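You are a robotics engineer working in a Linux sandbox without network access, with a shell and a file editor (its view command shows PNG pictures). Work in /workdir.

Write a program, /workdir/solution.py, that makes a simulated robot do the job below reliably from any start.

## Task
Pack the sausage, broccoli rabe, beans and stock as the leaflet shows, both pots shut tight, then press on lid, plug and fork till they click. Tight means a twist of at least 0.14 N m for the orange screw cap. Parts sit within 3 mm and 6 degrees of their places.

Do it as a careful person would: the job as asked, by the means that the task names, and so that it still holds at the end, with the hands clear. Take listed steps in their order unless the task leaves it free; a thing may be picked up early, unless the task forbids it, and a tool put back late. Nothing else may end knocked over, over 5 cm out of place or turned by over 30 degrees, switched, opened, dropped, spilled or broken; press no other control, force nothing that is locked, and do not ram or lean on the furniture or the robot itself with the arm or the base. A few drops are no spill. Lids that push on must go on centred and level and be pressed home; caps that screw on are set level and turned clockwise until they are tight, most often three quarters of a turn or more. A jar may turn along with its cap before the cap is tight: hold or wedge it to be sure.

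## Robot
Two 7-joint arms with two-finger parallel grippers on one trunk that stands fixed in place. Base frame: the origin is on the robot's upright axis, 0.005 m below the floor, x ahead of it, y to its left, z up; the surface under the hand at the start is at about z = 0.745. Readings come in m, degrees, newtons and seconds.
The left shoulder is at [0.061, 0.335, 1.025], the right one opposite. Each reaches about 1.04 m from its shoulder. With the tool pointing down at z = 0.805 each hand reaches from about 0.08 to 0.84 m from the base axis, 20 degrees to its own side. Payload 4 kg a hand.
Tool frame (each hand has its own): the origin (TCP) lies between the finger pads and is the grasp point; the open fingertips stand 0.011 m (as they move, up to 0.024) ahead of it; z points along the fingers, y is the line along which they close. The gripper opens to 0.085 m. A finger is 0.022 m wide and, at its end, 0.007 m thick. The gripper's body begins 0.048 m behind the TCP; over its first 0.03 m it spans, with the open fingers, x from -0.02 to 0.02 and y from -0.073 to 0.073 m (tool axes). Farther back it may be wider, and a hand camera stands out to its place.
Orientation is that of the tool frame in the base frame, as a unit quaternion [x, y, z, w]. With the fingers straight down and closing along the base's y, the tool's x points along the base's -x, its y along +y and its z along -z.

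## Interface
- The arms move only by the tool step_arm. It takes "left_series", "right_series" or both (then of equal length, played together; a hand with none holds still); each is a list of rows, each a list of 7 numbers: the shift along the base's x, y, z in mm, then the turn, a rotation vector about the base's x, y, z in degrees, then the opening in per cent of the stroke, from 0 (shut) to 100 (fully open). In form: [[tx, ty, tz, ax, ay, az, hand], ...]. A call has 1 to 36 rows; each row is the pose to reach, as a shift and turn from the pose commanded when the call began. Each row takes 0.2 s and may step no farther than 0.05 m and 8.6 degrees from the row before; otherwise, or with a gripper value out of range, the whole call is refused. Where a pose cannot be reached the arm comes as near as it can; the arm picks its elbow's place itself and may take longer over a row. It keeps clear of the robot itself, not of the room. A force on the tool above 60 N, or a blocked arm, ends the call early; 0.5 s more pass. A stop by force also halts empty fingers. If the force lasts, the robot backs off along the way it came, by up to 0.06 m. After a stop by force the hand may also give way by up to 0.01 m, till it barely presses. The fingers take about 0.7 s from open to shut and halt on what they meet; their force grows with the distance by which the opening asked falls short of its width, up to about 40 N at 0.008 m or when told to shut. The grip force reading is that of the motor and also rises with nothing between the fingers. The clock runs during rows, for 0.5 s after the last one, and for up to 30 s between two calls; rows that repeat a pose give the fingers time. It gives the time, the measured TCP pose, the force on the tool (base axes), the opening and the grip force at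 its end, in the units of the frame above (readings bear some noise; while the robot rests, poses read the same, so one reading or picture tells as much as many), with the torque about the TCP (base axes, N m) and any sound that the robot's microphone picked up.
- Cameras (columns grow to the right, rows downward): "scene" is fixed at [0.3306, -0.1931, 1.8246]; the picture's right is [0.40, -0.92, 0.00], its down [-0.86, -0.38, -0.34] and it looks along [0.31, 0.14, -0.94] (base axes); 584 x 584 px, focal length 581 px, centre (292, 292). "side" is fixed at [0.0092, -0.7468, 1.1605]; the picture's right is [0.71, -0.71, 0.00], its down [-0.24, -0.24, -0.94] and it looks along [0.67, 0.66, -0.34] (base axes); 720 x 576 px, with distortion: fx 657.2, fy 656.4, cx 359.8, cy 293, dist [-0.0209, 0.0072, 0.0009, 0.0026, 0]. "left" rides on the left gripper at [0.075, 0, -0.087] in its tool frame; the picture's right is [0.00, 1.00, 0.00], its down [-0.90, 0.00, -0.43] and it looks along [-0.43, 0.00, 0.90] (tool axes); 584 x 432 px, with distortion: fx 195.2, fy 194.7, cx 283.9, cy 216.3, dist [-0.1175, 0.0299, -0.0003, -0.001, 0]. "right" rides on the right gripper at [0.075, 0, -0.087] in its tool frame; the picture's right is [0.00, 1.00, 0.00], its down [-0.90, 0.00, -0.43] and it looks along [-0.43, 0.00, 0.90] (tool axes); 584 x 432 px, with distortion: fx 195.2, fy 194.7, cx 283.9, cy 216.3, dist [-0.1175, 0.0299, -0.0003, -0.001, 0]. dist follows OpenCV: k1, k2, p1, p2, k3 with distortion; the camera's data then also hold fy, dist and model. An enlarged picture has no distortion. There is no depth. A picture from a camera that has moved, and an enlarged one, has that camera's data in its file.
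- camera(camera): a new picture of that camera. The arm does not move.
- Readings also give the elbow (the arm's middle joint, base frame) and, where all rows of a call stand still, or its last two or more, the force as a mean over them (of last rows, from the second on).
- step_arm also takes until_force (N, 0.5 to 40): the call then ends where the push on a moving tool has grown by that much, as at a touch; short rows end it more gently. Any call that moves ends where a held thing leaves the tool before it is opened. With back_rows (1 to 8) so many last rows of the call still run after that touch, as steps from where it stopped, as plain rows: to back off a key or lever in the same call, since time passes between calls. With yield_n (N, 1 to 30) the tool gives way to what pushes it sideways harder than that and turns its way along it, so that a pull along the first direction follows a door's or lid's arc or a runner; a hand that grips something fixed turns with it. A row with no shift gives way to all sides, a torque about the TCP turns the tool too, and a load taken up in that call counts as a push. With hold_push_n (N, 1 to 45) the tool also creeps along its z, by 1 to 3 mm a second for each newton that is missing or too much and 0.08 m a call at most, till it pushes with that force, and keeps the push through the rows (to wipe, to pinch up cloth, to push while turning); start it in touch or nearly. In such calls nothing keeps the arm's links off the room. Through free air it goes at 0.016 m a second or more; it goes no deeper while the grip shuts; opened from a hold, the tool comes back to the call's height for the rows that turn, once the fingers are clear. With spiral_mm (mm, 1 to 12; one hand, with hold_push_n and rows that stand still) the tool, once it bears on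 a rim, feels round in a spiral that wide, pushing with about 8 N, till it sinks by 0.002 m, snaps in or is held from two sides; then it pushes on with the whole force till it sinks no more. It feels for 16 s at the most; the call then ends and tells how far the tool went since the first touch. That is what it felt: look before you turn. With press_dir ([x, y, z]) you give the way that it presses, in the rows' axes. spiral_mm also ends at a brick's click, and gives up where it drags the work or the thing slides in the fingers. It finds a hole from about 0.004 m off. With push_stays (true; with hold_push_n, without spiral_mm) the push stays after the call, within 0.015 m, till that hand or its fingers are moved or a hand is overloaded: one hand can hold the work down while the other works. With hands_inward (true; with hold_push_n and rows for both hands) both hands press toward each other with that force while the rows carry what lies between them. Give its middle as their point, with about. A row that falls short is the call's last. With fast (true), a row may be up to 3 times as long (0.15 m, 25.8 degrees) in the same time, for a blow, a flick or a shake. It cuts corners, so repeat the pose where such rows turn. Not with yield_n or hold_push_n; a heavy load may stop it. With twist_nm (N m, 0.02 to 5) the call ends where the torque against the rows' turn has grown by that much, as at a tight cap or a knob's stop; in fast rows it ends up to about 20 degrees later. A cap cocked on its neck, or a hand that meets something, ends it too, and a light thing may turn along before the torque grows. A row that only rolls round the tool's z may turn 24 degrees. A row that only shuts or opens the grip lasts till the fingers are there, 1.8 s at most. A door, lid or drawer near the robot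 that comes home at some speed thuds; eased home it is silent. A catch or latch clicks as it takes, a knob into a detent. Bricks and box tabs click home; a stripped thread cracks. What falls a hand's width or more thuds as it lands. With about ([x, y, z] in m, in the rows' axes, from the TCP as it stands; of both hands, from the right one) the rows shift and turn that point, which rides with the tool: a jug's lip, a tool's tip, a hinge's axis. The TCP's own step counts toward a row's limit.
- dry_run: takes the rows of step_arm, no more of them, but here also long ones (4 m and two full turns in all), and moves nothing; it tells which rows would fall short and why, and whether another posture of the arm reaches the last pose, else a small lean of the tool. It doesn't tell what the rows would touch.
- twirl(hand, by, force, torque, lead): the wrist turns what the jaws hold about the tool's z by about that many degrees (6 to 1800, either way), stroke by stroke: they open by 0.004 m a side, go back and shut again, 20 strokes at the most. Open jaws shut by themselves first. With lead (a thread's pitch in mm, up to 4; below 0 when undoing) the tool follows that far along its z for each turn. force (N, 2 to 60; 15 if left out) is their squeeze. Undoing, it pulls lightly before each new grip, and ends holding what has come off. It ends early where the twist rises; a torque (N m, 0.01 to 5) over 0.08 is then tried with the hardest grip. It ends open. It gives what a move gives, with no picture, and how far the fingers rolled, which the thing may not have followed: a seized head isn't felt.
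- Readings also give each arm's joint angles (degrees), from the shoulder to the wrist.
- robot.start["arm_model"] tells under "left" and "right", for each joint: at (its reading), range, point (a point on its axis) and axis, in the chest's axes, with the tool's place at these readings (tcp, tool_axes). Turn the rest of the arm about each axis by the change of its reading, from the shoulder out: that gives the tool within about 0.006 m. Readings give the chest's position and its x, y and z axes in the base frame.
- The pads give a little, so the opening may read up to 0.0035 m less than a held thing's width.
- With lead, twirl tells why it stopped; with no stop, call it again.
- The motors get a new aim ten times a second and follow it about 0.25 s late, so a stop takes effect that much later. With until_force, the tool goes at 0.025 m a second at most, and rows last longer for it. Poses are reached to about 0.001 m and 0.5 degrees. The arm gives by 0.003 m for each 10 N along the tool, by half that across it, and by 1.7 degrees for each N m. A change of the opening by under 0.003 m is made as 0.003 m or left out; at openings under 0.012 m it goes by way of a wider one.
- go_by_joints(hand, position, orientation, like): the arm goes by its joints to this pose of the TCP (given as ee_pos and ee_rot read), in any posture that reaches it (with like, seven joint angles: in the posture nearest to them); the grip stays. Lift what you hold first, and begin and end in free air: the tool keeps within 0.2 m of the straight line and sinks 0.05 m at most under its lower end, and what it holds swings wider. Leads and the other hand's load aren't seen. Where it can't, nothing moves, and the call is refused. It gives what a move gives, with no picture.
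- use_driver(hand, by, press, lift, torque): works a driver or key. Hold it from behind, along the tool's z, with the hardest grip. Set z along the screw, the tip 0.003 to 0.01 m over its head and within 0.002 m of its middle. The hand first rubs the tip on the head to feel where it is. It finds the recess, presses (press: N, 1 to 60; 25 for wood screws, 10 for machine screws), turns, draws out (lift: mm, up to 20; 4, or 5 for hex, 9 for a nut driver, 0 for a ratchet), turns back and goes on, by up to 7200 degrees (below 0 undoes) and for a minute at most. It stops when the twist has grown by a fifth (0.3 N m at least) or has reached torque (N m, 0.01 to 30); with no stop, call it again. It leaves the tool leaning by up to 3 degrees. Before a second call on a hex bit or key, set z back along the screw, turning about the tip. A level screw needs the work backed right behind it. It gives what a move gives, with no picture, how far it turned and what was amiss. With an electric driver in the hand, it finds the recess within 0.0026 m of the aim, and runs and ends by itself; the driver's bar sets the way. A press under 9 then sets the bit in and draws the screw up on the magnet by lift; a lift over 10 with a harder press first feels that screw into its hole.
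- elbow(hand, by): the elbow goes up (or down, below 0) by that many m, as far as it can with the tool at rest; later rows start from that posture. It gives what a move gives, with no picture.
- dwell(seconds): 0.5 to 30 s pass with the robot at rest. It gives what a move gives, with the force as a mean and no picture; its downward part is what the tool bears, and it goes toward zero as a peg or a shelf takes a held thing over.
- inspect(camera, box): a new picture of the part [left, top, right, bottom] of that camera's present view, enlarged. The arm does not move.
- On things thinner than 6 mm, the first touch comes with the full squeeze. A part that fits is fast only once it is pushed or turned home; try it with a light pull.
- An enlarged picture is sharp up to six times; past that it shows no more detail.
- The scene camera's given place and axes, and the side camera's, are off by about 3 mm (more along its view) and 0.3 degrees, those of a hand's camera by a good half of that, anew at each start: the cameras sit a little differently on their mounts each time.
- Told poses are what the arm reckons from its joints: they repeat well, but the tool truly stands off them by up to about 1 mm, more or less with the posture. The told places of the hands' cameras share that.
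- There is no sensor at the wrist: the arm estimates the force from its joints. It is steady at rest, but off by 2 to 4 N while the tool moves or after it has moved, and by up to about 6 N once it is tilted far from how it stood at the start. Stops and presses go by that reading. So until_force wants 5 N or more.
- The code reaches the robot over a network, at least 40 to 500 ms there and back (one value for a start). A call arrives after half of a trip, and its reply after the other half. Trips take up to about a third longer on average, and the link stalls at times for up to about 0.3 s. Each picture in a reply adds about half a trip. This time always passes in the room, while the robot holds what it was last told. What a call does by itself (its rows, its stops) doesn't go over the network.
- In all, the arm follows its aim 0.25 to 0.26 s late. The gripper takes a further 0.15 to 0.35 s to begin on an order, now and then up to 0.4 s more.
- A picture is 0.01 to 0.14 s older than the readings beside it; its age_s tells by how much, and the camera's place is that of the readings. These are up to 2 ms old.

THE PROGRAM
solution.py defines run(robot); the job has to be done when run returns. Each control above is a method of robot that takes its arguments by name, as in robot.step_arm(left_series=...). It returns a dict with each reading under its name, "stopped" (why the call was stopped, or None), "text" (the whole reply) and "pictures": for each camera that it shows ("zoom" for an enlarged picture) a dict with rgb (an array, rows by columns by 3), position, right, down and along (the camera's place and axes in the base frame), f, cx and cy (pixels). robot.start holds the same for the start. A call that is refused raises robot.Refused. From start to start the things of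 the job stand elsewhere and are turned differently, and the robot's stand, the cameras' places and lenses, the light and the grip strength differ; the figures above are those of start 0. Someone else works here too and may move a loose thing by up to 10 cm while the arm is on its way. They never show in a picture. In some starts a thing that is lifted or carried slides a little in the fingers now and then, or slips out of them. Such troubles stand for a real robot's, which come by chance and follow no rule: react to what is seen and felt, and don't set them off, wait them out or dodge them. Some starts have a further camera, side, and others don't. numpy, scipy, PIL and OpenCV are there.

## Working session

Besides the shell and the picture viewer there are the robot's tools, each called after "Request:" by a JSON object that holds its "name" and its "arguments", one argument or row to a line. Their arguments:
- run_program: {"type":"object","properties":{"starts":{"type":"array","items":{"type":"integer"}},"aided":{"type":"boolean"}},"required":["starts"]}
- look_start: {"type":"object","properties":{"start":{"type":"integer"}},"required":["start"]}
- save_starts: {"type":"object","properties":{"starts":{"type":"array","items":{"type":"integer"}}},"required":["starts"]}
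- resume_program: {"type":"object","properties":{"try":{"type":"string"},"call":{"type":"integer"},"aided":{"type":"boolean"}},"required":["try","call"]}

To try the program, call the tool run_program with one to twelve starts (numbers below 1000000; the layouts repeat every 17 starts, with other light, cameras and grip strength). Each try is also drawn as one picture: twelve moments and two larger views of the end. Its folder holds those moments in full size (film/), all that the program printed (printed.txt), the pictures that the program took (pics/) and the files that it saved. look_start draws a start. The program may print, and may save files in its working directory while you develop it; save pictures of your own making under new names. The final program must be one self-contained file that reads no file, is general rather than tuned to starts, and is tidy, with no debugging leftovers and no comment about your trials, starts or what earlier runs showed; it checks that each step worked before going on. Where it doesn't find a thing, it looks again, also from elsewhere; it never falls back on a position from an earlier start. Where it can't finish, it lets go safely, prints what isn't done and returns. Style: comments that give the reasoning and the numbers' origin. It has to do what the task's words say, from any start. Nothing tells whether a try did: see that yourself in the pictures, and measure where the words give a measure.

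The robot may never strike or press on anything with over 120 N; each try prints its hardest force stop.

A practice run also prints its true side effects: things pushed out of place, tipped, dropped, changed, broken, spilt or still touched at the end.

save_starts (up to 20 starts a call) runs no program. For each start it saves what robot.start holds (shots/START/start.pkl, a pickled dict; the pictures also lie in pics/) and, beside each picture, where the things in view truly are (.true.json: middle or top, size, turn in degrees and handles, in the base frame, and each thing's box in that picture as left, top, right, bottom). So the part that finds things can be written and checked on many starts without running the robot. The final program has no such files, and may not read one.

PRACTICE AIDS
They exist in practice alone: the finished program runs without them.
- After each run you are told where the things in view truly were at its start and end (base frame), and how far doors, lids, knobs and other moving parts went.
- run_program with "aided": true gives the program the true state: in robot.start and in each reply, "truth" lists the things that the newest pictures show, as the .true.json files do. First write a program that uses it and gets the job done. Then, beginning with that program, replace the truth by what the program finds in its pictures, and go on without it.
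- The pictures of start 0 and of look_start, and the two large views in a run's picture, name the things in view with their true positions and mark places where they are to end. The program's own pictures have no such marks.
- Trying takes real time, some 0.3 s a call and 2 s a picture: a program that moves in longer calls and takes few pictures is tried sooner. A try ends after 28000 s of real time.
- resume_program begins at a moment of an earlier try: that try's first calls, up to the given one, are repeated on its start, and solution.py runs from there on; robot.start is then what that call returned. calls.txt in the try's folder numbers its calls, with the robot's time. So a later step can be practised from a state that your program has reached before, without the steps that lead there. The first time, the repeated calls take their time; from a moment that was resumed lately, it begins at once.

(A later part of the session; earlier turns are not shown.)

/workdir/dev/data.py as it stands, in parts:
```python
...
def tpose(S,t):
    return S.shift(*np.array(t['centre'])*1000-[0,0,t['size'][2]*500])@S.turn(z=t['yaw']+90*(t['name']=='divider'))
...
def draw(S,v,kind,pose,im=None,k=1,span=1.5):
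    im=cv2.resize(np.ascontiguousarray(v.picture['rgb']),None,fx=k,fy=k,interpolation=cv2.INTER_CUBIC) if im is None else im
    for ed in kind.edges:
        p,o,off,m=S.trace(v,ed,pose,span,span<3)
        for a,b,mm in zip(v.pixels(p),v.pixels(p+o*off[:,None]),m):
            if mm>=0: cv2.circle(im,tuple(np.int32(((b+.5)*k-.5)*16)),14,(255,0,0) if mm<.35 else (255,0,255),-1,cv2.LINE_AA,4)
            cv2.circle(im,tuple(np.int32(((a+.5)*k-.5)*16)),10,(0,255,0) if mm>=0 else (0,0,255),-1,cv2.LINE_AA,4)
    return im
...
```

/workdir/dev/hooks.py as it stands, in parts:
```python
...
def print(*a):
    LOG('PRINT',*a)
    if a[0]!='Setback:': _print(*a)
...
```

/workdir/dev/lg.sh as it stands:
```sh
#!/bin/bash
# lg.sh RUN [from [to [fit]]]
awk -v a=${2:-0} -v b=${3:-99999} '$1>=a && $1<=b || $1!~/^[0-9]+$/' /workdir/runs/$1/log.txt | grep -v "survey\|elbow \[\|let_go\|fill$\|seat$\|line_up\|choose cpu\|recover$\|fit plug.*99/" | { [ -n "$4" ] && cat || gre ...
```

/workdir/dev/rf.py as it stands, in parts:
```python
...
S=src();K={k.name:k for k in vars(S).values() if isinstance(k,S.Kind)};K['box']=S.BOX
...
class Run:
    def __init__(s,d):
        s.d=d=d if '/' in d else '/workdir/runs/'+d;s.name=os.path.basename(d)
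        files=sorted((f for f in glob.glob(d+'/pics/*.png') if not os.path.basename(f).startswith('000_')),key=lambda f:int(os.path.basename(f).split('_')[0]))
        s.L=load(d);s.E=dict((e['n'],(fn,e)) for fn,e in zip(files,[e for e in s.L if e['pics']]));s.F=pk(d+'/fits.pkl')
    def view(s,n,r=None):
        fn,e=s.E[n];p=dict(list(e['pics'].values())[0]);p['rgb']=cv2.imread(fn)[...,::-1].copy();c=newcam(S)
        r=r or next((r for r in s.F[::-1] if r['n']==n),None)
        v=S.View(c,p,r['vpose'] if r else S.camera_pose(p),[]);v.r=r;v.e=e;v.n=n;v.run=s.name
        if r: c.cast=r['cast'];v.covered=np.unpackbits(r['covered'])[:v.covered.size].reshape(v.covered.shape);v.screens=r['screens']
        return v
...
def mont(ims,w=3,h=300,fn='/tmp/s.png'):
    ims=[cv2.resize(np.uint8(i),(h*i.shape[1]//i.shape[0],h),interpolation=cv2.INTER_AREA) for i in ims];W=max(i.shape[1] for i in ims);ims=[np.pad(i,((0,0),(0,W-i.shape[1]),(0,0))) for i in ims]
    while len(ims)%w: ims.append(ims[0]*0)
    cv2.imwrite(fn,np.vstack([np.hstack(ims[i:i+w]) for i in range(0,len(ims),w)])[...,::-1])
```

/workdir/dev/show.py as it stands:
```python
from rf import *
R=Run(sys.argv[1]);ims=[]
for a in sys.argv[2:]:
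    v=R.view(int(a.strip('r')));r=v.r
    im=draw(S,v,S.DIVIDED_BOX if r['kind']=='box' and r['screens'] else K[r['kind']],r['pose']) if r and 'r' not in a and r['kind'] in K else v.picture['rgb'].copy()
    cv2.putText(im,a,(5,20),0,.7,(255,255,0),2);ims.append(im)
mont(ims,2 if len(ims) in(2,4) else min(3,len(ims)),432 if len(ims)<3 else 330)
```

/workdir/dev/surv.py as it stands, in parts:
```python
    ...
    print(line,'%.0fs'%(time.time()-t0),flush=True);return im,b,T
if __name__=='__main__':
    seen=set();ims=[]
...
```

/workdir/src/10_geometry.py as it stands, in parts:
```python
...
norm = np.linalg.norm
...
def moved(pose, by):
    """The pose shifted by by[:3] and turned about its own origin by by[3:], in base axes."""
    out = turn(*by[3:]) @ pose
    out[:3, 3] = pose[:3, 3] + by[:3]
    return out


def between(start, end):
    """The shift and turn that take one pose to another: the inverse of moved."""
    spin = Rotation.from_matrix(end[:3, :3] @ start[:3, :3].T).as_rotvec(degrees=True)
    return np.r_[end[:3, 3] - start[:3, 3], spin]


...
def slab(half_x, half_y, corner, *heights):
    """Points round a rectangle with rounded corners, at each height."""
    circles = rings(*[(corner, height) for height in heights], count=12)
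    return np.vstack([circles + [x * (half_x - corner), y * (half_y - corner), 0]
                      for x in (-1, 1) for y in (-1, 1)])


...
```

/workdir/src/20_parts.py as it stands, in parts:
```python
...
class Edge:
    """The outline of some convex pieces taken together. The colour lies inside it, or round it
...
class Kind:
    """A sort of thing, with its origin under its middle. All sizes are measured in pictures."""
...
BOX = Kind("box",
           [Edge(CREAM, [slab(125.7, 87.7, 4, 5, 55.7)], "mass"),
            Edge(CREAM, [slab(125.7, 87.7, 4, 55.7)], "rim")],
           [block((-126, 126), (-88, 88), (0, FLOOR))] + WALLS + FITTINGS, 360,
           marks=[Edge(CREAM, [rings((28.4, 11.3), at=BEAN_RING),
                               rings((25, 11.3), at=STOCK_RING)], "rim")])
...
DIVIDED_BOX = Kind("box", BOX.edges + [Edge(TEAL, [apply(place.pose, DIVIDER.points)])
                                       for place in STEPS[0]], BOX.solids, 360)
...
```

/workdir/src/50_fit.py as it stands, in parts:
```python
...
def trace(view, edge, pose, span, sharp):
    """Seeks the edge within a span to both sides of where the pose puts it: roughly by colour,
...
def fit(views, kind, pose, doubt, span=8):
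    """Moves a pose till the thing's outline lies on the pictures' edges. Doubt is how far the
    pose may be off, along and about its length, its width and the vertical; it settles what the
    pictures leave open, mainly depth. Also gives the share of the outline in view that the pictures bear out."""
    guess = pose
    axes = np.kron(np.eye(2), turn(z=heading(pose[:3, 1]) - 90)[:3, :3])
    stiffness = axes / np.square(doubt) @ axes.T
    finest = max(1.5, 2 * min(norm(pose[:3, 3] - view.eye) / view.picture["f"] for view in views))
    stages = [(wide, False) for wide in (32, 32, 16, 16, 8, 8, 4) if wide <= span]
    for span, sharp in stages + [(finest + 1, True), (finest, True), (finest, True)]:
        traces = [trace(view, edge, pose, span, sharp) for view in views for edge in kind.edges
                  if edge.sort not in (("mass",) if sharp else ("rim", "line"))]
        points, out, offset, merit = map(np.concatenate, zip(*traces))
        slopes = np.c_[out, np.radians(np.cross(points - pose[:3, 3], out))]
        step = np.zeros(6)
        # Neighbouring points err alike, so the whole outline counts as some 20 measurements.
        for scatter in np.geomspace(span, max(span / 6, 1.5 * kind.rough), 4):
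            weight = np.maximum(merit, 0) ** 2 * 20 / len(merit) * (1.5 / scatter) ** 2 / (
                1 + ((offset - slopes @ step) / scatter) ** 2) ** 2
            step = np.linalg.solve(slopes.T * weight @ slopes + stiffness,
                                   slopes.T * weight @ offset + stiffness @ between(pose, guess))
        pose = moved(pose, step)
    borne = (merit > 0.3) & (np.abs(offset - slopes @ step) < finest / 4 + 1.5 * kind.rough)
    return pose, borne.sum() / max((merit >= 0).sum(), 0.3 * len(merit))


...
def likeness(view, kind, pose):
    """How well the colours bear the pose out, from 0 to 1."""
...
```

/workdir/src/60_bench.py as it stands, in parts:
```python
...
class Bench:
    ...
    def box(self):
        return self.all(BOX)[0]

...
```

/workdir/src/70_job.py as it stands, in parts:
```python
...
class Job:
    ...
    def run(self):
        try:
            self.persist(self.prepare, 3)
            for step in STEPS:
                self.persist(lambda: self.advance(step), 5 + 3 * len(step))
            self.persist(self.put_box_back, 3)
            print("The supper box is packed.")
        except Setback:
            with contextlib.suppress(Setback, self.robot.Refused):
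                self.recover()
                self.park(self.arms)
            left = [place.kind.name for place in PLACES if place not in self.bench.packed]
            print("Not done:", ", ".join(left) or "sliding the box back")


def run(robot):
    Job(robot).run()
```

View /tmp/s.png

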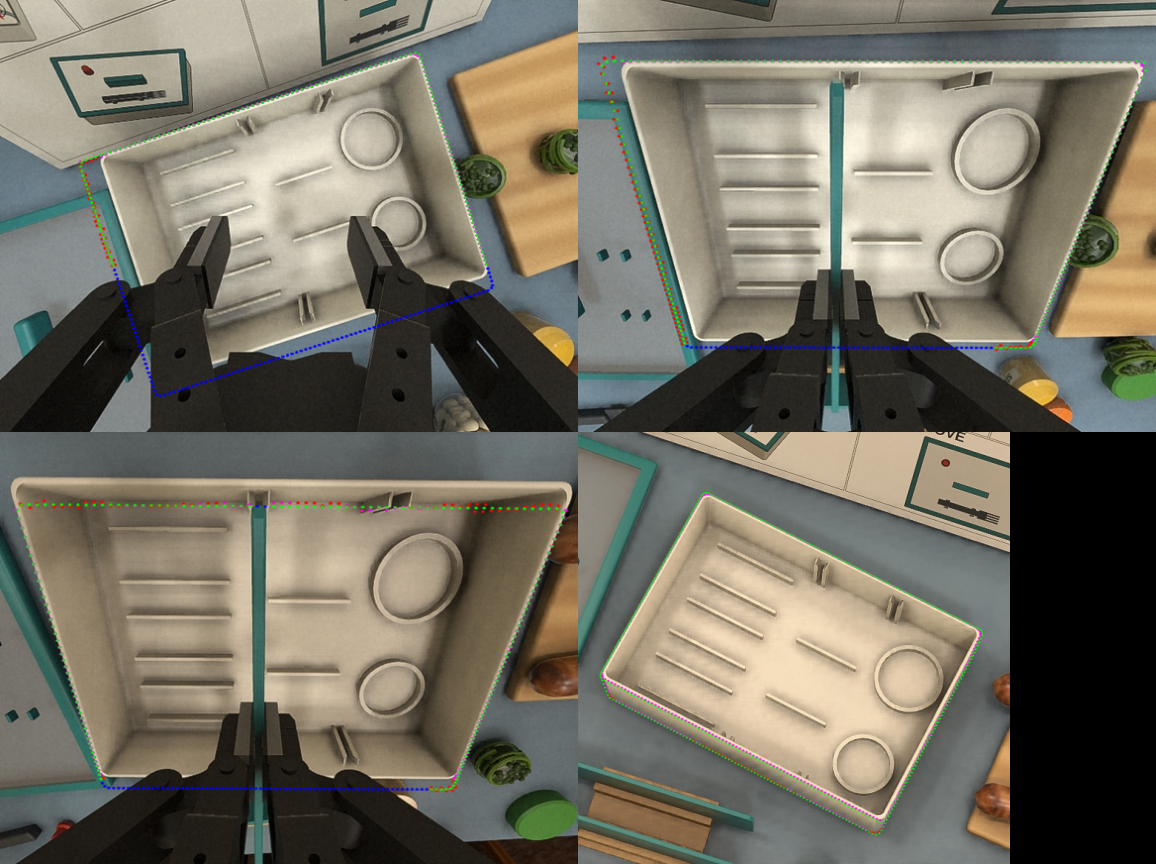

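```bash
cd /workdir && dev/lg.sh 022_start0 225 262 fit | head -20; echo ...; dev/lg.sh 022_start0 620 912 fit | head -90
```

```text
 226 lower -> True [0.1 0.1 -0.5 -0.1 -0.3 0.1] F [1.0 -1.3 -0.1] gap 24.0
 231 fit box #132 1 span 4 sup 0.88 d [-0.2 0 0.2 0 0 0] 
 231 fit sausage #133 1 span 8 sup 0.95 d [0.8 -0.1 0.1 0 0 0.4] err [0.3 1.5 0.7] tilt 0/0
 231 check -> 0.18 [0 0.8 0.1 0 0 0.4]
 231 pick ===== sausage right cost 21.44 [10.0 446.8 778.2 2.0 -9.8 11.7] [25.4 773.6 787.6 4.1 -11.5 55.0]
 240 fit sausage #136 1 span 8 sup 1.0 d [0.3 0.3 0.1 -0.3 0.7 -0.1] err [0.7 0.7 0.1] yaw -1 tilt 1/0
 240 fit sausage #136 1 span 16 sup 1.0 d [0.3 0.3 0.1 -0.3 0.7 -0.1] err [0.7 0.7 0.1] yaw -1 tilt 1/0
 240 fit sausage #136 1 span 4 sup 1.0 d [0 0 0.2 0 0 0] err [0.5 0.6 0.2] yaw -1 tilt 0/0
 246 lower -> True [-0.1 -0.3 -0.3 -0.3 0.1 0.3] F [1.9 -1.4 0.5] gap 34.8
 246 fit sausage #140 1 span 4 sup 1.0 d [0.1 0.1 0.1 0 0 0] err [0.6 0.7 0.3] yaw -1 tilt 0/0
 246 fit sausage #140 2 span 4 sup 1.0 d [0 0 0.1 0 0 0] err [0.6 0.6 0.3] yaw -1 tilt 0/0
 248 lower -> True [0.6 -0.4 -0.2 -0.3 0 0.4] F [1.4 -0.7 0.9] gap 34.8
 251 pick -> gap 23.7 F 6.6 cost 20.15 [10.0 447.2 778.5 2.0 -9.8 11.5] drop 5.09
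 256 fit sausage #145 1 span 4 sup 0.97 d [-0.1 -0.4 0 0.9 -0.2 0] err [0.5 1.9 1.4] tilt 7/6
 256 fit box #146 1 span 4 sup 0.52 d [0.2 -0.1 0.1 0 0 0] 
 256 fit box #146 1 span 16 sup 0.52 d [0.2 -0.1 0.1 0 0 0] 
 259 PRINT Setback: the box is not where it was seen
 261 fit sausage #151 1 span 4 sup 0.91 d [0.1 0 -0.4 0.3 -0.1 0.1] err [0.7 1.4 0.2] tilt 7/6
 261 set_down
...
 627 fit sausage #339 1 span 8 sup 0.99 d [-0.1 0.7 -0.3 -0.4 1.1 -0.3] err [0.8 1.6 -0.1] tilt 1/0
 627 fit sausage #339 1 span 16 sup 0.99 d [-0.1 0.7 -0.3 -0.4 1.1 -0.3] err [0.8 1.6 -0.1] tilt 1/0
 627 fit sausage #339 1 span 4 sup 0.99 d [0.1 0.1 0 0 0 0.2] err [0.6 1.5 0] tilt 0/0
 634 lower -> True [0 0.2 0.1 0.1 -0.1 0] F [0.7 -0.9 0.1] gap 47.7
 634 fit sausage #344 1 span 4 sup 1.0 d [-0.2 -0.5 0.1 0 0 -0.1] err [0.4 1.0 0.1] tilt 0/0
 634 fit sausage #344 2 span 4 sup 0.99 d [-0.1 -0.2 0.2 0 0 0] err [0.5 1.3 0.2] tilt 0/0
 636 lower -> True [-0.2 0.4 0.1 0.1 -0.1 0.1] F [1.1 -1.4 -0.3] gap 47.7
 639 pick -> gap 24.3 F 8.1 cost 21.82 [9.0 398.0 778.5 -9.0 -22.5 14.2] drop 5.09
 648 fit sausage #351 1 span 4 sup 0.86 d [-0.4 0.2 -1.1 -1.1 0.2 0.7] err [-0.2 2.2 0.1] yaw -2 tilt 7/2
 648 fit box #352 1 span 4 sup 0.81 d [-1.2 0.1 0.3 0 0 0] 
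 653 lower -> True [-0.3 -0.2 0.2 -0.1 0 0.1] F [1.0 -2.1 -0.5] gap 24.0
 658 fit box #358 1 span 4 sup 0.88 d [0 -0.2 -0.2 0 0 0] 
 658 fit sausage #359 1 span 8 sup 0.78 d [-0.2 -1.5 0 0 0 0] err [-0.7 1.5 0.7] tilt 0/0
 658 check -> 0.49 [1.5 0.1 0 0 0 0]
 687 pick ===== broccoli rabe right cost 7.15 [2.6 517.3 795.5 0 0 -2.6] [0.5 540.0 795.5 0 0 -0.5]
 699 fit broccoli rabe #368 1 span 8 sup 0.99 d [-1.2 1.1 -3.3 4.1 2.3 0.2] err [0.1 0.8 -2.9] tilt 5/0
 699 fit broccoli rabe #368 1 span 16 sup 0.99 d [-1.3 1.2 -3.3 4.7 2.4 -0.4] err [0.1 0.8 -2.9] tilt 5/0
 699 fit broccoli rabe #368 1 span 4 sup 0.86 d [0.1 -0.9 -0.6 0 0 0.1] err [1.0 0.9 -0.1] tilt 0/0
 705 lower -> True [0.1 0 0 0.1 0.1 0.2] F [0.8 -0.9 0.7] gap 61.5
 705 fit broccoli rabe #372 1 span 4 sup 0.91 d [-0.5 0.3 0.7 0.6 -1.3 -0.2] err [-0.7 1.0 -2.1] tilt 5/0
 705 fit broccoli rabe #372 2 span 4 sup 0.95 d [-0.2 0.3 1.2 1.2 1.8 0.1] err [0.3 0.8 -1.7] tilt 7/0
 707 lower -> True [-0.1 0.2 0 -0.2 -0.2 0] F [1.0 -0.3 0.5] gap 61.5
 710 pick -> gap 38.1 F 6.3 cost 0.53 [2.4 518.4 793.2 5.4 3.8 -3.1] drop 0
 710 set_down
 719 lower -> True [-0.3 0.1 0.2 0.1 -0.1 0.3] F [1.3 -0.5 0.7] gap 38.1
 723 pick ===== broccoli rabe right cost 1.09 [0.5 540.0 795.5 0 0 -0.5] [22.8 623.2 788.2 0 0 11.9]
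 728 fit broccoli rabe #383 1 span 8 sup 1.0 d [-1.2 -0.3 -4.0 4.2 1.9 -0.3] err [-0.8 0.7 -3.5] tilt 5/0
 728 fit broccoli rabe #383 1 span 16 sup 1.0 d [-1.2 -0.3 -4.0 4.3 1.9 -0.3] err [-0.8 0.7 -3.5] tilt 5/0
 728 fit broccoli rabe #383 1 span 4 sup 0.89 d [0 -0.9 -0.7 0 0 0] err [0.4 0.7 -0.2] tilt 0/0
 734 lower -> True [-0.2 0.2 -0.2 0.2 0.1 0.1] F [1.4 -0.5 0] gap 62.1
 734 fit broccoli rabe #387 1 span 4 sup 0.93 d [-0.3 0 0.6 -0.8 -2.0 0] err [-1.6 0.9 -2.9] tilt 3/0
 734 fit broccoli rabe #387 2 span 4 sup 0.96 d [-0.1 0.3 1.0 1.0 0.8 0.1] err [-0.7 0.7 -2.5] tilt 6/0
 736 lower -> True [-0.4 0.2 -0.2 -0.2 0 0] F [2.3 -1.0 0.2] gap 62.1
 738 pick -> gap 38.1 F 7.4 cost 1.97 [0.2 540.5 792.3 5.3 2.7 -6.2] drop 0
 743 fit broccoli rabe #392 1 span 4 sup 0.88 d [-0.2 -0.1 0 0 0 0] err [-1.0 -0.1 -3.2] tilt 0/6
 743 fit box #393 1 span 4 sup 0.94 d [1.5 -0.9 -0.4 0 0 0] 
 748 lower -> True [0.1 0 -0.1 0 0.1 0.2] F [0.2 -1.4 -0.6] gap 38.1
 753 fit box #399 1 span 4 sup 0.94 d [0.1 0.1 0.2 0 0 0] 
 753 fit broccoli rabe #400 1 span 8 sup 0.99 d [3.7 -1.2 -0.1 0 0 0.2] err [0.7 0.8 0.9] tilt 0/0
 753 check -> 1.3 [0.5 3.9 -0.1 0 0 0.2]
 753 pick ===== broccoli rabe right cost 7.47 [22.5 627.3 787.9 0 0 12.4] [22.7 624.3 788.0 0 0 12.0]
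 757 fit broccoli rabe #403 1 span 8 sup 0.98 d [-1.3 0.2 -1.8 1.9 3.1 0] err [0.2 0.5 -0.8] tilt 4/0
 757 fit broccoli rabe #403 1 span 16 sup 0.98 d [-1.4 0.2 -1.9 2.0 3.3 -0.2] err [0.1 0.5 -1.0] tilt 4/0
 757 fit broccoli rabe #403 1 span 4 sup 0.96 d [0.5 -0.7 -0.2 0 0 0.2] err [0.5 0.8 0.8] tilt 0/0
 764 lower -> True [0.2 0 0.4 0 0 0] F [1.5 -1.2 0] gap 44.1
 764 fit broccoli rabe #407 1 span 4 sup 0.87 d [-0.3 -0.2 -0.5 0 0 0.1] err [0.2 0.6 0.3] tilt 0/0
 764 fit broccoli rabe #407 2 span 4 sup 0.92 d [-0.1 -0.1 -0.3 0 0 0.1] err [0.4 0.7 0.5] tilt 0/0
 765 lower -> True [0.3 0 0 0 0.1 -0.1] F [-0.1 -0.8 -0.1] gap 44.1
 768 pick -> gap 37.2 F 5.1 cost 7.51 [22.5 627.0 787.5 0 0 12.5] drop 0
 770 fit broccoli rabe #412 1 span 4 sup 0.75 d [-0.6 -0.4 -0.4 0 0 0] err [0.6 1.2 0.2] tilt 0/0
 770 fit box #413 1 span 4 sup 0.96 d [-0.2 0.2 0 0 0 0] 
 776 lower -> True [-0.2 0.5 0.2 0 0.1 0.2] F [0.1 -0.8 -0.2] gap 37.2
 780 fit box #419 1 span 4 sup 0.94 d [0.2 0.1 0.1 0 0 0] 
 780 fit broccoli rabe #420 1 span 8 sup 0.87 d [0.7 0.1 -0.1 0 0 0] err [0.7 1.4 1.1] tilt 0/0
 780 check -> 0.25 [-0.3 0.7 -0.1 0 0 0]
 791 pick ===== broccoli rabe right cost 10.57 [-8.6 708.7 787.1 -1.1 -9.9 -6.2] [0.5 537.6 797.1 -0.1 -10.0 -0.3]
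 802 fit broccoli rabe #429 1 span 8 sup 1.0 d [-0.5 1.1 1.6 1.7 2.9 1.0] err [-0.6 0.2 -0.9] tilt 3/32
 802 fit broccoli rabe #429 1 span 16 sup 1.0 d [-0.5 1.1 1.6 1.7 2.9 1.0] err [-0.6 0.2 -0.9] tilt 3/32
 802 fit broccoli rabe #429 1 span 4 sup 1.0 d [0.9 -0.5 0.6 0 0 0.2] err [-1.5 0.5 -3.9] tilt 0/32
 808 lower -> True [-0.4 0 -0.3 0.1 -0.2 0] F [0.6 -1.3 0.7] gap 61.5
 808 fit broccoli rabe #433 1 span 4 sup 1.0 d [-1.3 0.3 1.0 0 0 0.3] err [-2.8 0.7 -2.9] tilt 0/32
 808 fit broccoli rabe #433 2 span 4 sup 1.0 d [0 0 1.2 0 0 0] err [-1.5 0.5 -2.6] tilt 0/32
 810 lower -> True [-0.4 -0.1 0 0.1 -0.2 0] F [0.6 -1.1 -0.1] gap 61.5
 812 pick -> gap 37.5 F 5.9 cost 2.99 [-8.5 710.3 785.4 0 0 -5.0] drop 0
 812 set_down
 820 lower -> False [0.2 -0.2 3.2 -0.2 0.2 -0.2] F [0.8 -1.8 0.3] gap 37.5
 824 pick ===== broccoli rabe right cost 1.53 [0.5 540.0 795.5 0 0 -0.3] [20.2 670.4 788.1 0 0 14.5]
 828 fit broccoli rabe #443 1 span 8 sup 1.0 d [-10.2 -1.9 -1.0 -0.3 -0.4 0.5] err [-0.3 0.1 -0.4] tilt 1/0
 828 fit broccoli rabe #443 1 span 16 sup 1.0 d [-10.2 -1.9 -0.9 -0.3 -0.4 0.5] err [-0.2 0.1 -0.4] tilt 0/0
 828 fit broccoli rabe #443 1 span 4 sup 1.0 d [-0.1 0.1 -0.2 0 0 -0.1] err [0.2 0.1 0.3] tilt 0/0
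 834 lower -> True [-0.2 -0.3 -0.6 0 -0.2 -0.2] F [1.3 -0.9 0.3] gap 62.1
 834 fit broccoli rabe #447 1 span 4 sup 1.0 d [-0.3 0 0 0 0 -0.1] err [-0.1 0.1 0.3] tilt 0/0
 834 fit broccoli rabe #447 2 span 4 sup 1.0 d [-0.1 0 0.1 0 0 -0.1] err [0.1 0.1 0.3] tilt 0/0
 835 lower -> True [0.3 -0.6 0 0 -0.3 -0.1] F [0.9 -1.5 0.4] gap 62.1
 838 pick -> gap 36.9 F 5.5 cost 1.53 [0.3 530.1 795.3 0 0 0.3] drop 0
 842 fit broccoli rabe #452 1 span 4 sup 0.94 d [0.3 0.1 0.5 0 0 0] err [0.5 0.4 0.8] tilt 0/1
 842 fit box #453 1 span 4 sup 0.96 d [0 -0.1 -0.1 0 0 0] 
 848 lower -> True [-0.1 0.1 -0.5 0.3 -0.3 -0.4] F [1.1 -1.9 0] gap 36.9
 852 fit box #459 1 span 4 sup 0.95 d [0.1 0.1 0 0 0 0] 
 852 fit broccoli rabe #460 1 span 8 sup 1.0 d [-0.2 -0.4 0.2 0 0 -0.1] err [0.9 1.2 1.3] tilt 0/0
 852 check -> 0.16 [0.4 -0.1 0.2 0 0 -0.1]
 852 pick ===== broccoli rabe right cost 10.61 [0.9 727.9 785.1 -0.2 -10.0 -1.2] [18.0 715.1 796.6 2.9 -9.6 16.8]
 858 fit broccoli rabe #463 1 span 8 sup 1.0 d [-1.8 2.1 2.0 1.7 2.7 0.9] err [0.2 1.3 -1.5] tilt 3/18
 858 fit broccoli rabe #463 1 span 16 sup 1.0 d [-1.7 2.0 1.9 1.1 2.5 0.9] err [0.2 1.3 -1.6] tilt 3/18
 858 fit broccoli rabe #463 1 span 4 sup 1.0 d [0.7 -0.4 0.3 0 0 0.3] err [-0.4 1.4 -3.2] tilt 0/18
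 864 lower -> True [0.1 -0.6 -1.0 0.1 0.1 -0.3] F [1.2 -1.5 -0.2] gap 61.2
 864 fit broccoli rabe #467 1 span 4 sup 1.0 d [-0.3 -0.5 0.2 0 0 0] err [-0.7 0.8 -3.0] tilt 0/18
 864 fit broccoli rabe #467 2 span 4 sup 1.0 d [0 -0.2 0.4 0 0 0.1] err [-0.4 1.2 -2.8] tilt 0/18
 866 lower -> True [0.1 -0.7 -0.5 0 0.1 0.1] F [1.4 -2.4 0.1] gap 61.2
 869 pick -> gap 37.5 F 6.6 cost 9.68 [1.0 726.3 785.7 0 -10.0 0] drop 7.0
```

```bash
cd /workdir && dev/lg.sh 022_start7 640 800 fit | grep -v "fit plug.*span \(8\|16\)" | head -70
```

```text
 640 lower -> False [0.5 0 12.4 -0.1 0.2 0.1] F [0.3 -1.1 2.0] gap 0
 640 touch -> 0.43
 644 pick ===== box lid left cost 2.45 [-0.7 600.6 780.7 0 0 -5.8] [-22.3 653.2 829.3 0 0 -73.9]
 660 fit box lid #388 1 span 8 sup 0.93 d [-2.1 -0.7 -0.7 -0.1 -0.1 0.4] err [0.4 -0.5 0] tilt 0/0
 660 fit box lid #388 1 span 8 sup 0.93 d [-2.1 -0.7 -0.7 -0.1 -0.1 0.4] err [0.4 -0.5 0] yaw 180 tilt 0/0
 660 fit box lid #388 1 span 16 sup 0.93 d [-2.1 -0.7 -0.7 -0.1 -0.1 0.4] err [0.4 -0.5 0] tilt 0/0
 660 fit box lid #388 1 span 16 sup 0.93 d [-2.1 -0.7 -0.7 -0.1 -0.1 0.4] err [0.4 -0.5 0] yaw 180 tilt 0/0
 660 fit box lid #388 1 span 4 sup 0.91 d [-0.4 0 -0.6 0 0 0] err [0.4 -0.6 0.2] tilt 0/0
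 666 lower -> True [0.3 0.6 0.2 -0.5 0 0] F [0.1 -1.8 -0.4] gap 41.6
 666 fit box lid #392 1 span 4 sup 1.0 d [0 0.2 0 0 0 0] err [0.4 -0.4 0.2] tilt 0/0
 666 fit box lid #392 2 span 4 sup 0.95 d [0 0.1 0 0 0 0] err [0.4 -0.5 0.2] tilt 0/0
 667 lower -> True [-0.1 0.4 0.2 -0.5 0 0] F [-0.3 -1.2 2.3] gap 41.6
 670 pick -> gap 14.0 F 29.7 cost 2.44 [-0.7 598.5 780.2 0 0 -5.3] drop 0
 676 fit box lid #398 1 span 4 sup 0.74 d [0.2 -0.5 -0.5 -0.1 -0.1 0.1] err [-0.2 0.3 -1.1] tilt 0/0
 676 fit box #399 1 span 4 sup 0.92 d [-1.8 -0.8 -1.1 0 0 0.1] err [-0.4 -0.7 0.2] tilt 0/0
 681 lower -> False [-0.3 0.3 4.0 -0.1 0.2 -0.1] F [-0.3 -1.7 1.8] gap 14.0
 681 push 30 829.7
 685 push -> 829.8 [0.6 -1.3 1.1]
 689 fit box lid #407 1 span 8 sup 0.9 d [-0.7 0.1 0.5 -0.2 0.1 -0.1] err [-1.1 -0.5 -1.4] tilt 0/0
 689 check -> 0.24 [-0.1 -0.7 0.5 -0.1 -0.2 -0.1]
 689 press_home
 696 lower -> False [0.9 -0.4 12.7 0.2 0.3 -0.1] F [-0.8 -2.2 1.8] gap 0
 696 touch -> 0.74
 696 press 32 847.6
 702 lower -> False [-0.5 0.5 12.6 -0.2 -0.6 -0.1] F [-0.3 0.4 1.5] gap 0
 702 touch -> 0.64
 702 press 44 847.5
 704 #415 step_arm ['heard: snap']
 707 lower -> False [0.3 -0.4 11.4 0 0.5 -0.1] F [-0.7 -2.5 2.6] gap 0
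 707 touch -> -0.56
 711 pick ===== plug left cost 1.64 [-42.5 467.0 774.9 0 0 -2.6] [-15.7 680.2 831.4 0 0 -5.5]
 717 fit plug #422 1 span 4 sup 0.99 d [-0.3 0.3 -0.4 0 0 0.8] err [-0.2 -0.5 0.5] tilt 0/0
 722 lower -> True [-1.1 0.3 -0.3 0 -0.4 0.2] F [-0.1 -1.7 0.7] gap 39.6
 722 fit plug #426 1 span 4 sup 0.94 d [0.1 0.5 -0.3 0 0 0] err [-0.1 0 0.1] tilt 0/0
 722 fit plug #426 2 span 4 sup 0.97 d [0.1 0.2 0 0 0 -0.6] err [-0.1 -0.3 0.5] tilt 0/0
 724 lower -> True [-0.7 -0.3 0.2 0 -0.4 0.4] F [-0.5 -1.8 1.2] gap 39.6
 726 pick -> gap 13.6 F 29.9 cost 1.85 [-42.7 467.9 774.5 0 0 -0.5] drop 0
 730 #430 step_arm ['stopped in row 16 (left hand): the held thing left the tool']
 730 PRINT Setback: the left arm was stopped: stopped in row 16 (left hand): the held thing left the tool; the commanded pose is now the mea
 731 fit plug #432 1 span 4 sup 0 d [0 0 0 0 0 0] err [38.7 27.0 35.9] tilt 0/98
 740 PRINT Setback: no grip gets the plug to its place
 740 PRINT Setback: no grip gets the plug to its place
 740 pick ===== plug right cost 13.62 [-28.3 733.8 761.7 11.2 -68.1 9.3] [44.0 490.1 771.4 1.5 30.0 -3.0]
 757 #452 step_arm ['stopped in row 24 (right hand): the force on the tool passed its limit at 60 N (the readings are from after the stop)']
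 757 PRINT Setback: the right arm was stopped: stopped in row 24 (right hand): the force on the tool passed its limit at 60 N (the readings 
 768 PRINT Setback: no grip gets the plug to its place
 768 PRINT Setback: no grip gets the plug to its place
 768 pick ===== plug right cost 6.54 [-27.8 747.8 777.1 -0.4 -20.0 -1.0] [36.0 803.9 833.6 1.0 -20.0 2.9]
 795 lower -> True [-0.2 -0.1 0.1 0.1 -0.2 0] F [0.7 -1.5 1.9] gap 40.0
 795 fit plug #483 1 span 4 sup 0.16 d [-0.8 -1.0 3.8 2.3 -1.9 -4.7] err [81.4 -818.4 -26.5] tilt 19/98
 795 PRINT Setback: the plug has been moved
 799 #485 step_arm ['stopped in row 9 (right hand): the arm was blocked (hand on something outside)']
 799 PRINT Not done: plug fork
 799 cpu 48.37
```

```bash
cd /workdir && dev/lg.sh 022_start0 870 912 fit | head -30; cd dev; cat > /tmp/t.py <<'P'
import sys;sys.path.insert(0,'/workdir/dev')
from rf import *
R=Run('022_start7');print([(n,e['args']['camera'],e['tag']) for n,(f,e) in R.E.items() if n>428])
for e in R.L:
    if e['n'] in (451,452,484,485): print(e['n'],{k:v for k,v in e['reading'].items() if k.startswith('right')})
ns=[n for n,(f,e) in R.E.items() if n>432]
P
python /tmp/t.py; python show.py 022_start0 146 352
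```

```text
 872 fit broccoli rabe #472 1 span 4 sup 1.0 d [0.2 -0.1 0 0 0 0] err [-0.3 1.0 -2.4] tilt 0/15
 872 fit box #473 1 span 4 sup 0.74 d [2.6 -0.2 0.2 0 0 0] 
 878 lower -> True [-0.1 -0.9 -0.5 0.1 0.1 -0.1] F [0.8 -1.9 0.3] gap 37.5
 882 fit box #479 1 span 4 sup 0.78 d [1.1 -0.5 -0.3 0 0 0.1] 
 882 fit broccoli rabe #480 1 span 8 sup 1.0 d [-3.3 -0.8 0.1 0 0 0] err [0.8 1.7 1.0] tilt 0/0
 882 check -> 1.13 [1.4 -3.1 0.1 0 0 0]
 882 pick ===== broccoli rabe right cost 21.97 [18.1 716.8 789.5 -9.6 -2.9 -73.2] [17.8 718.6 796.5 2.9 -9.6 17.1]
 891 fit broccoli rabe #484 1 span 8 sup 1.0 d [-2.1 -0.5 -0.9 0.3 5.5 0.5] err [0 1.0 0] tilt 6/0
 891 fit broccoli rabe #484 1 span 16 sup 1.0 d [-2.1 -0.5 -0.9 0.3 5.6 0.1] err [0 1.0 0] tilt 6/0
 891 fit broccoli rabe #484 1 span 4 sup 1.0 d [1.2 0 -0.4 0 0 0] err [0 1.0 0.6] tilt 0/0
 899 lower -> False [0.4 -0.2 23.6 0 -0.2 0] F [0.3 -1.6 0.2] gap 44.1
 899 PRINT Setback: something is in the way of the fingers at the broccoli rabe
 910 PRINT Setback: no grip gets the broccoli rabe to its place
 910 PRINT Setback: no grip gets the broccoli rabe to its place
 910 PRINT Setback: no grip gets the broccoli rabe to its place
 910 PRINT Setback: no grip gets the broccoli rabe to its place
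 910 PRINT Setback: no grip gets the broccoli rabe to its place
 910 PRINT Setback: no grip gets the broccoli rabe to its place
 910 PRINT Setback: no grip gets the broccoli rabe to its place
 910 PRINT Setback: no grip gets the broccoli rabe to its place
 910 PRINT Setback: no grip gets the broccoli rabe to its place
 910 PRINT Setback: no grip gets the broccoli rabe to its place
 910 PRINT Not done: broccoli rabe bean pot stock pot green lid orange cap box lid plug fork
 910 cpu 295.51
[(432, 'left', 'measure_load'), (436, 'scene', 'survey'), (437, 'scene', 'survey'), (438, 'scene', 'survey'), (439, 'scene', 'survey'), (440, 'scene', 'survey'), (441, 'scene', 'survey'), (442, 'scene', 'survey'), (443, 'scene', 'survey'), (444, 'scene', 'survey'), (445, 'scene', 'survey'), (446, 'scene', 'survey'), (447, 'scene', 'survey'), (448, 'scene', 'survey'), (449, 'scene', 'survey'), (450, 'scene', 'survey'), (459, 'scene', 'survey'), (460, 'scene', 'survey'), (461, 'scene', 'survey'), (462, 'scene', 'survey'), (463, 'scene', 'survey'), (464, 'scene', 'survey'), (465, 'scene', 'survey'), (466, 'scene', 'survey'), (467, 'scene', 'survey'), (468, 'scene', 'survey'), (469, 'scene', 'survey'), (470, 'scene', 'survey'), (471, 'scene', 'survey'), (472, 'scene', 'survey'), (473, 'scene', 'survey'), (477, 'right', 'measure'), (478, 'right', 'measure'), (483, 'right', 'pick')]
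451 {'right_ee_pos': [0.2501, -0.6501, 1.0003], 'right_ee_rot': [0.866, -0.499, 0.0, 0.0], 'right_wrist_force': [-1.4, -0.6, -0.4], 'right_mean force': [-1.35, -0.58, -0.34], 'right_moment': [0.2, -0.16, 0.11], 'right_finger_gap': 0.0372, 'right_gripper_force': 0.0, 'right_joint angles': [-12.9, 16.7, 59.8, 103.6, -15.4, 68.5, 17.6], 'right_elbow': [0.181, -0.367, 1.426]}
452 {'right_ee_pos': [0.6648, -0.7023, 0.8613], 'right_ee_rot': [0.813, -0.167, 0.543, 0.129], 'right_wrist_force': [0.0, 2.9, 1.0], 'right_moment': [0.2, -0.07, 0.3], 'right_finger_gap': 0.0396, 'right_gripper_force': 0.1, 'right_joint angles': [-17.0, 56.0, 28.4, 111.0, -160.5, 57.3, 152.0], 'right_elbow': [0.3931, -0.4381, 1.258]}
484 {'right_ee_pos': [0.7309, -0.7107, 0.8637], 'right_ee_rot': [0.948, -0.231, 0.068, 0.21], 'right_wrist_force': [-0.4, -0.8, 0.5], 'right_moment': [0.24, 0.07, -0.16], 'right_finger_gap': 0.04, 'right_gripper_force': 0.0, 'right_joint angles': [-15.8, 69.4, 24.1, 27.3, 0.2, 73.1, -5.0], 'right_elbow': [0.4381, -0.443, 1.17]}
485 {'right_ee_pos': [0.7084, -0.7155, 0.8849], 'right_ee_rot': [0.941, -0.266, 0.151, 0.145], 'right_wrist_force': [7.4, -0.3, -2.0], 'right_moment': [0.16, 0.07, 0.15], 'right_finger_gap': 0.0388, 'right_gripper_force': 0.0, 'right_joint angles': [-17.0, 56.2, 21.8, 52.7, -6.4, 52.4, -2.3], 'right_elbow': [0.393, -0.4391, 1.2569]}
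```

View /tmp/s.png

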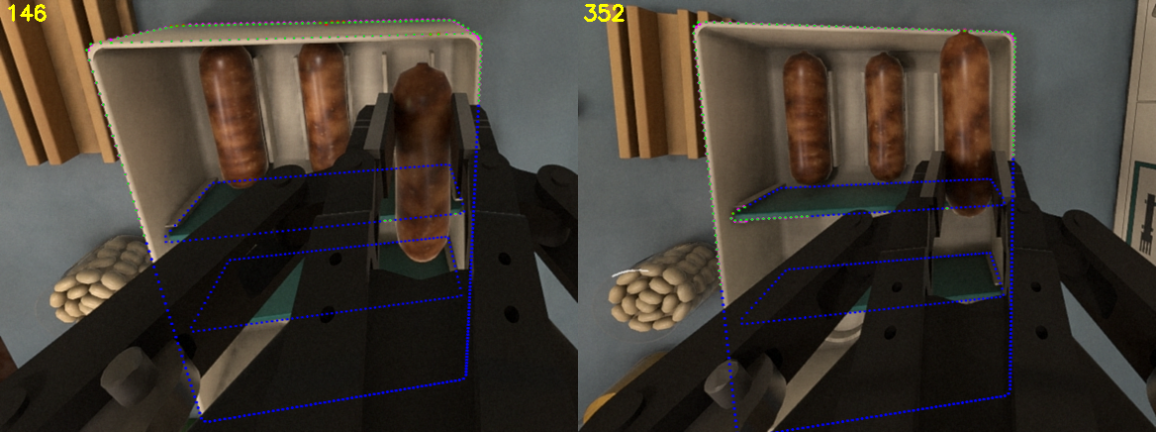

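```bash
cd /workdir/dev; cat > /tmp/t.py <<'P'
import sys;sys.path.insert(0,'/workdir/dev')
from rf import *
R=Run('022_start0');ims=[]
for n in (473,479): v=R.view(n);ims.append(draw(S,v,S.DIVIDED_BOX,v.r['pose']))
R=Run('022_start7');ims.append(R.view(436).picture['rgb']);v=R.view(478);print([(round(r['sup'],2)) for r in R.F if r['n'] in(477,478)]);r=max([r for r in R.F if r['n']==478],key=lambda r:r['sup']);ims.append(draw(S,v,S.PLUG,r['pose']));print(S.likeness(v,S.PLUG,r['pose']))
mont(ims,2,432)
P
python /tmp/t.py
```

```text
[np.float64(0.0), np.float64(0.0), np.float64(0.0), np.float64(0.0), np.float64(0.0), np.float64(0.0), np.float64(0.0), np.float64(0.0), np.float64(0.0), np.float64(0.0), np.float64(0.0), np.float64(0.0), np.float64(0.0), np.float64(0.0), np.float64(0.0), np.float64(0.0), np.float64(0.0), np.float64(0.0), np.float64(0.0), np.float64(0.0), np.float64(0.0), np.float64(0.0), np.float64(0.33), np.float64(0.45), np.float64(0.4), np.float64(0.56), np.float64(0.53), np.float64(0.47), np.float64(0.48), np.float64(0.46), np.float64(0.5), np.float64(0.48), np.float64(0.46), np.float64(0.44), np.float64(0.44), np.float64(0.48), np.float64(0.46)]
0.4451565
```

View /tmp/s.png

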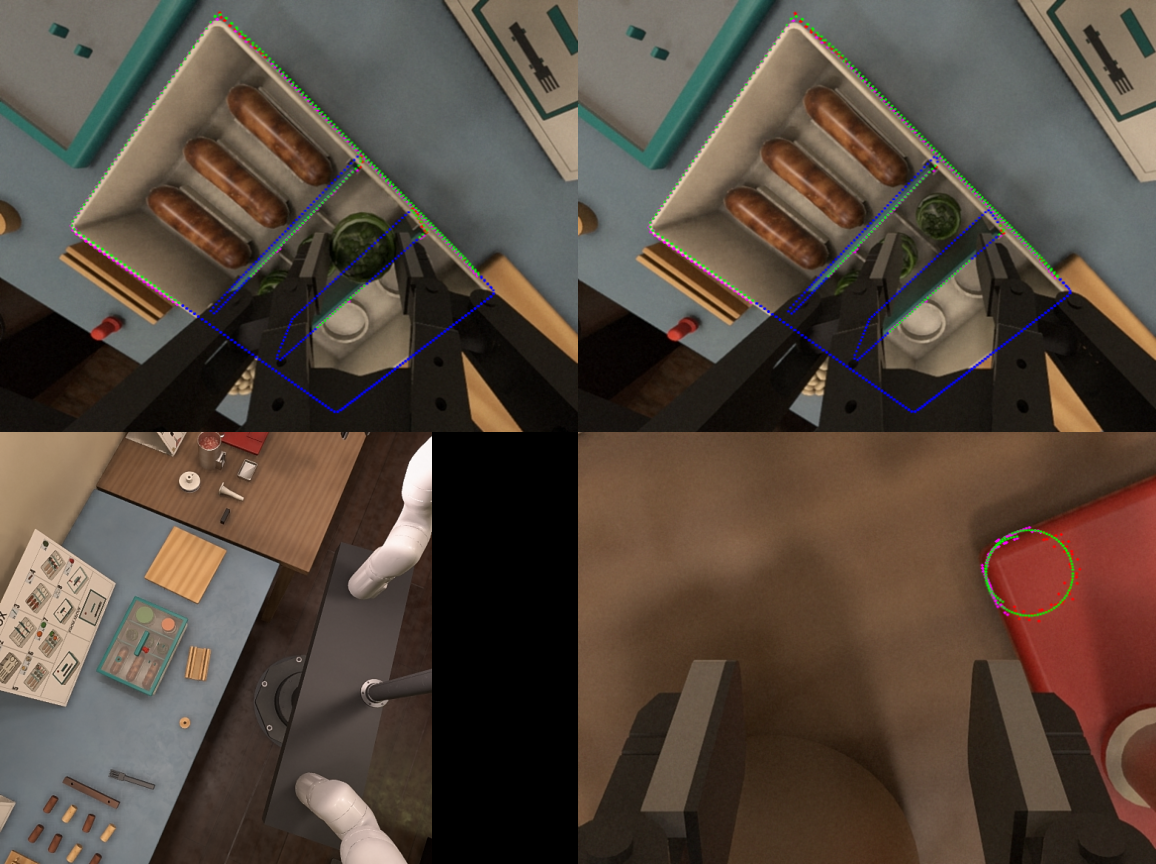

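```bash
cd /workdir/dev; export OMP_NUM_THREADS=1; cat > boxfit.py <<'P'
from rf import *
def boxviews(pat='02*'):
    V=[]
    for d in sorted(glob.glob('/workdir/runs/'+pat)):
        R=Run(d);BT=[(e['n'],t) for e in R.L if e['pics'] for t in e['truth'] or [] if t['name']=='supper box']
        for n in sorted({r['n'] for r in R.F if r['kind']=='box'}):
            if n not in R.E: continue
            a=[t for m,t in BT if m<=n][-1];b=([t for m,t in BT if m>=n]+[a])[0]
            if S.norm(np.subtract(a['centre'],b['centre']))>.0015: continue
            rs=[r for r in R.F if r['n']==n and r['kind']=='box'];v=R.view(n,rs[-1]);v.first=rs[0];v.T=tpose(S,a);v.T[:3,3]=(v.T[:3,3]+tpose(S,b)[:3,3])/2
            v.picture['rgb']=np.uint8(v.picture['rgb']);yield v
def kinds(edges):
    return S.Kind('box',edges,S.BOX.solids,360),S.Kind('box',edges+S.DIVIDED_BOX.edges[-2:],S.BOX.solids,360)
if __name__=='__main__':
    # offsets of foot points
    for z in (0,2,5):
        ed=S.Edge(S.CREAM,[S.slab(125.7,87.7,4,z,55.7)],'rim');o=[]
        for v in boxviews():
            if v.r['sup']<.6 or S.norm(S.between(v.T,v.r['pose'])[:3])>2.5 and v.r['tag']: continue
            p,out,off,m=S.trace(v,ed,v.r['pose'],3,True);f=(p[:,2]<v.r['pose'][2,3]+z+1)&(m>=0)
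            if f.sum()>15:o.append((v.run[-8:],v.n,round(float(-out[f,2].mean()),2),round(float(np.median(off[f])),1),round(float(np.median(m[f])),2)))
        print(z,sorted([x[2:] for x in o])[::2])
P
python boxfit.py
```

```text
0 [(0.0, -0.2, 1.0), (0.01, -0.8, 1.0), (0.01, -0.7, 1.0), (0.01, -0.4, 1.0), (0.03, 0.2, 1.0), (0.04, 0.1, 1.0), (0.09, 0.4, 1.0), (0.1, -0.1, 1.0), (0.1, -0.0, 1.0), (0.1, 0.1, 1.0), (0.11, -0.4, 1.0), (0.11, 0.1, 1.0), (0.12, -0.0, 1.0), (0.13, -1.5, 1.0), (0.16, -0.7, 1.0), (0.23, -1.3, 1.0)]
2 [(0.0, -0.2, 1.0), (0.01, -0.8, 1.0), (0.01, -0.7, 1.0), (0.01, -0.4, 1.0), (0.03, 0.2, 1.0), (0.04, 0.3, 1.0), (0.09, 0.6, 1.0), (0.1, 0.1, 1.0), (0.1, 0.2, 1.0), (0.1, 0.3, 1.0), (0.11, -0.1, 1.0), (0.11, 0.3, 1.0), (0.12, 0.2, 1.0), (0.13, -1.2, 1.0), (0.16, -0.2, 1.0), (0.23, -0.6, 1.0)]
5 [(0.0, -0.2, 1.0), (0.01, -0.8, 1.0), (0.01, -0.6, 1.0), (0.01, -0.4, 1.0), (0.03, 0.3, 1.0), (0.04, 0.4, 1.0), (0.09, 0.9, 1.0), (0.1, 0.5, 1.0), (0.1, 0.8, 1.0), (0.11, 0.4, 1.0), (0.11, 0.5, 1.0), (0.11, 0.6, 1.0), (0.12, 0.5, 1.0), (0.13, -0.6, 1.0), (0.16, 0.4, 1.0), (0.23, 0.3, 1.0)]
```

```bash
cd /workdir/dev; export OMP_NUM_THREADS=1; sed -i 's/max((merit >= 0).sum(), 0.3 \* len(merit))/max((merit >= 0).sum(), 0.2 * len(merit))/' ../src/50*; cat > /tmp/t.py <<'P'
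import sys;sys.path.insert(0,'/workdir/dev')
from boxfit import *
H=S.slab(125.7,87.7,4,2,55.7)
class R2(str):   # a rim used in all stages
    def __eq__(s,o): return o=='rim' and sys._getframe(1).f_code.co_name=='trace'
    __hash__=str.__hash__
VAR={'A':kinds(S.BOX.edges),'B':kinds([S.Edge(S.CREAM,[H],'mass'),S.Edge(S.CREAM,[H],'rim')]),'C':kinds([S.Edge(S.CREAM,[H],R2('rim'))]),'D':kinds([S.Edge(S.CREAM,[H])]),'E':kinds([S.Edge(S.CREAM,[H],'mass'),S.Edge(S.CREAM,[H],R2('rim'))])}
rng=np.random.default_rng(0);res={k:[] for k in VAR};names=[]
for v in boxviews():
    div=bool(v.screens);names.append((v.run[1:],v.n,v.r['tag']))
    if v.run=='022_start7' and v.n==399: v.contrast=.45
    P=[S.moved(v.T,np.r_[r*np.cos(a),r*np.sin(a),0,0,0,rng.normal()*r/5]) for r in (0,5,10,10) for a in [rng.uniform(0,7)]]
    for k,K2 in VAR.items():
        o=[]
        for i,g in enumerate(P):
            Q,s=S.fit([v],K2[div],g,S.FLAT,4 if i==0 else 16);o.append((S.norm(S.between(v.T,Q)[:2]),s))
        res[k].append(o)
hand=np.array([n[2] not in('','survey') for n in names]);print(len(names),hand.sum())
for k,r in res.items():
    r=np.array(r)[hand];print(k,'err',np.percentile(r[:,0,0],[50,90,100]),'sup',np.int32(100*np.percentile(r[:,0,1],[0,5,25,50])),'conv',np.int32(100*(r[:,1:,0]<2.5).mean(0)),'false sup',np.int32(100*np.sort(r[:,1:,1][r[:,1:,0]>3.2])[-6:]))
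pickle.dump((res,names),open('/tmp/box.pkl','wb'))
P
time python /tmp/t.py
```

```text
174 162
A err [1.1 2.1 3.2] sup [44 77 92 95] conv [95 90 88] false sup [73 78 78 78 79 79]
B err [1.1 1.9 2.5] sup [44 88 94 95] conv [98 93 91] false sup [50 50 54 58 61 62]
C err [1.1 1.8 2.5] sup [44 87 93 96] conv [98 95 90] false sup [44 44 46 48 50 50]
D err [1.1 1.8 2.5] sup [46 89 93 95] conv [98 93 91] false sup [50 51 54 61 61 69]
E err [1.1 1.9 2.5] sup [44 88 94 95] conv [98 95 91] false sup [45 48 48 50 65 66]
real	1m45.923s
user	1m45.702s
sys	0m0.085s
```

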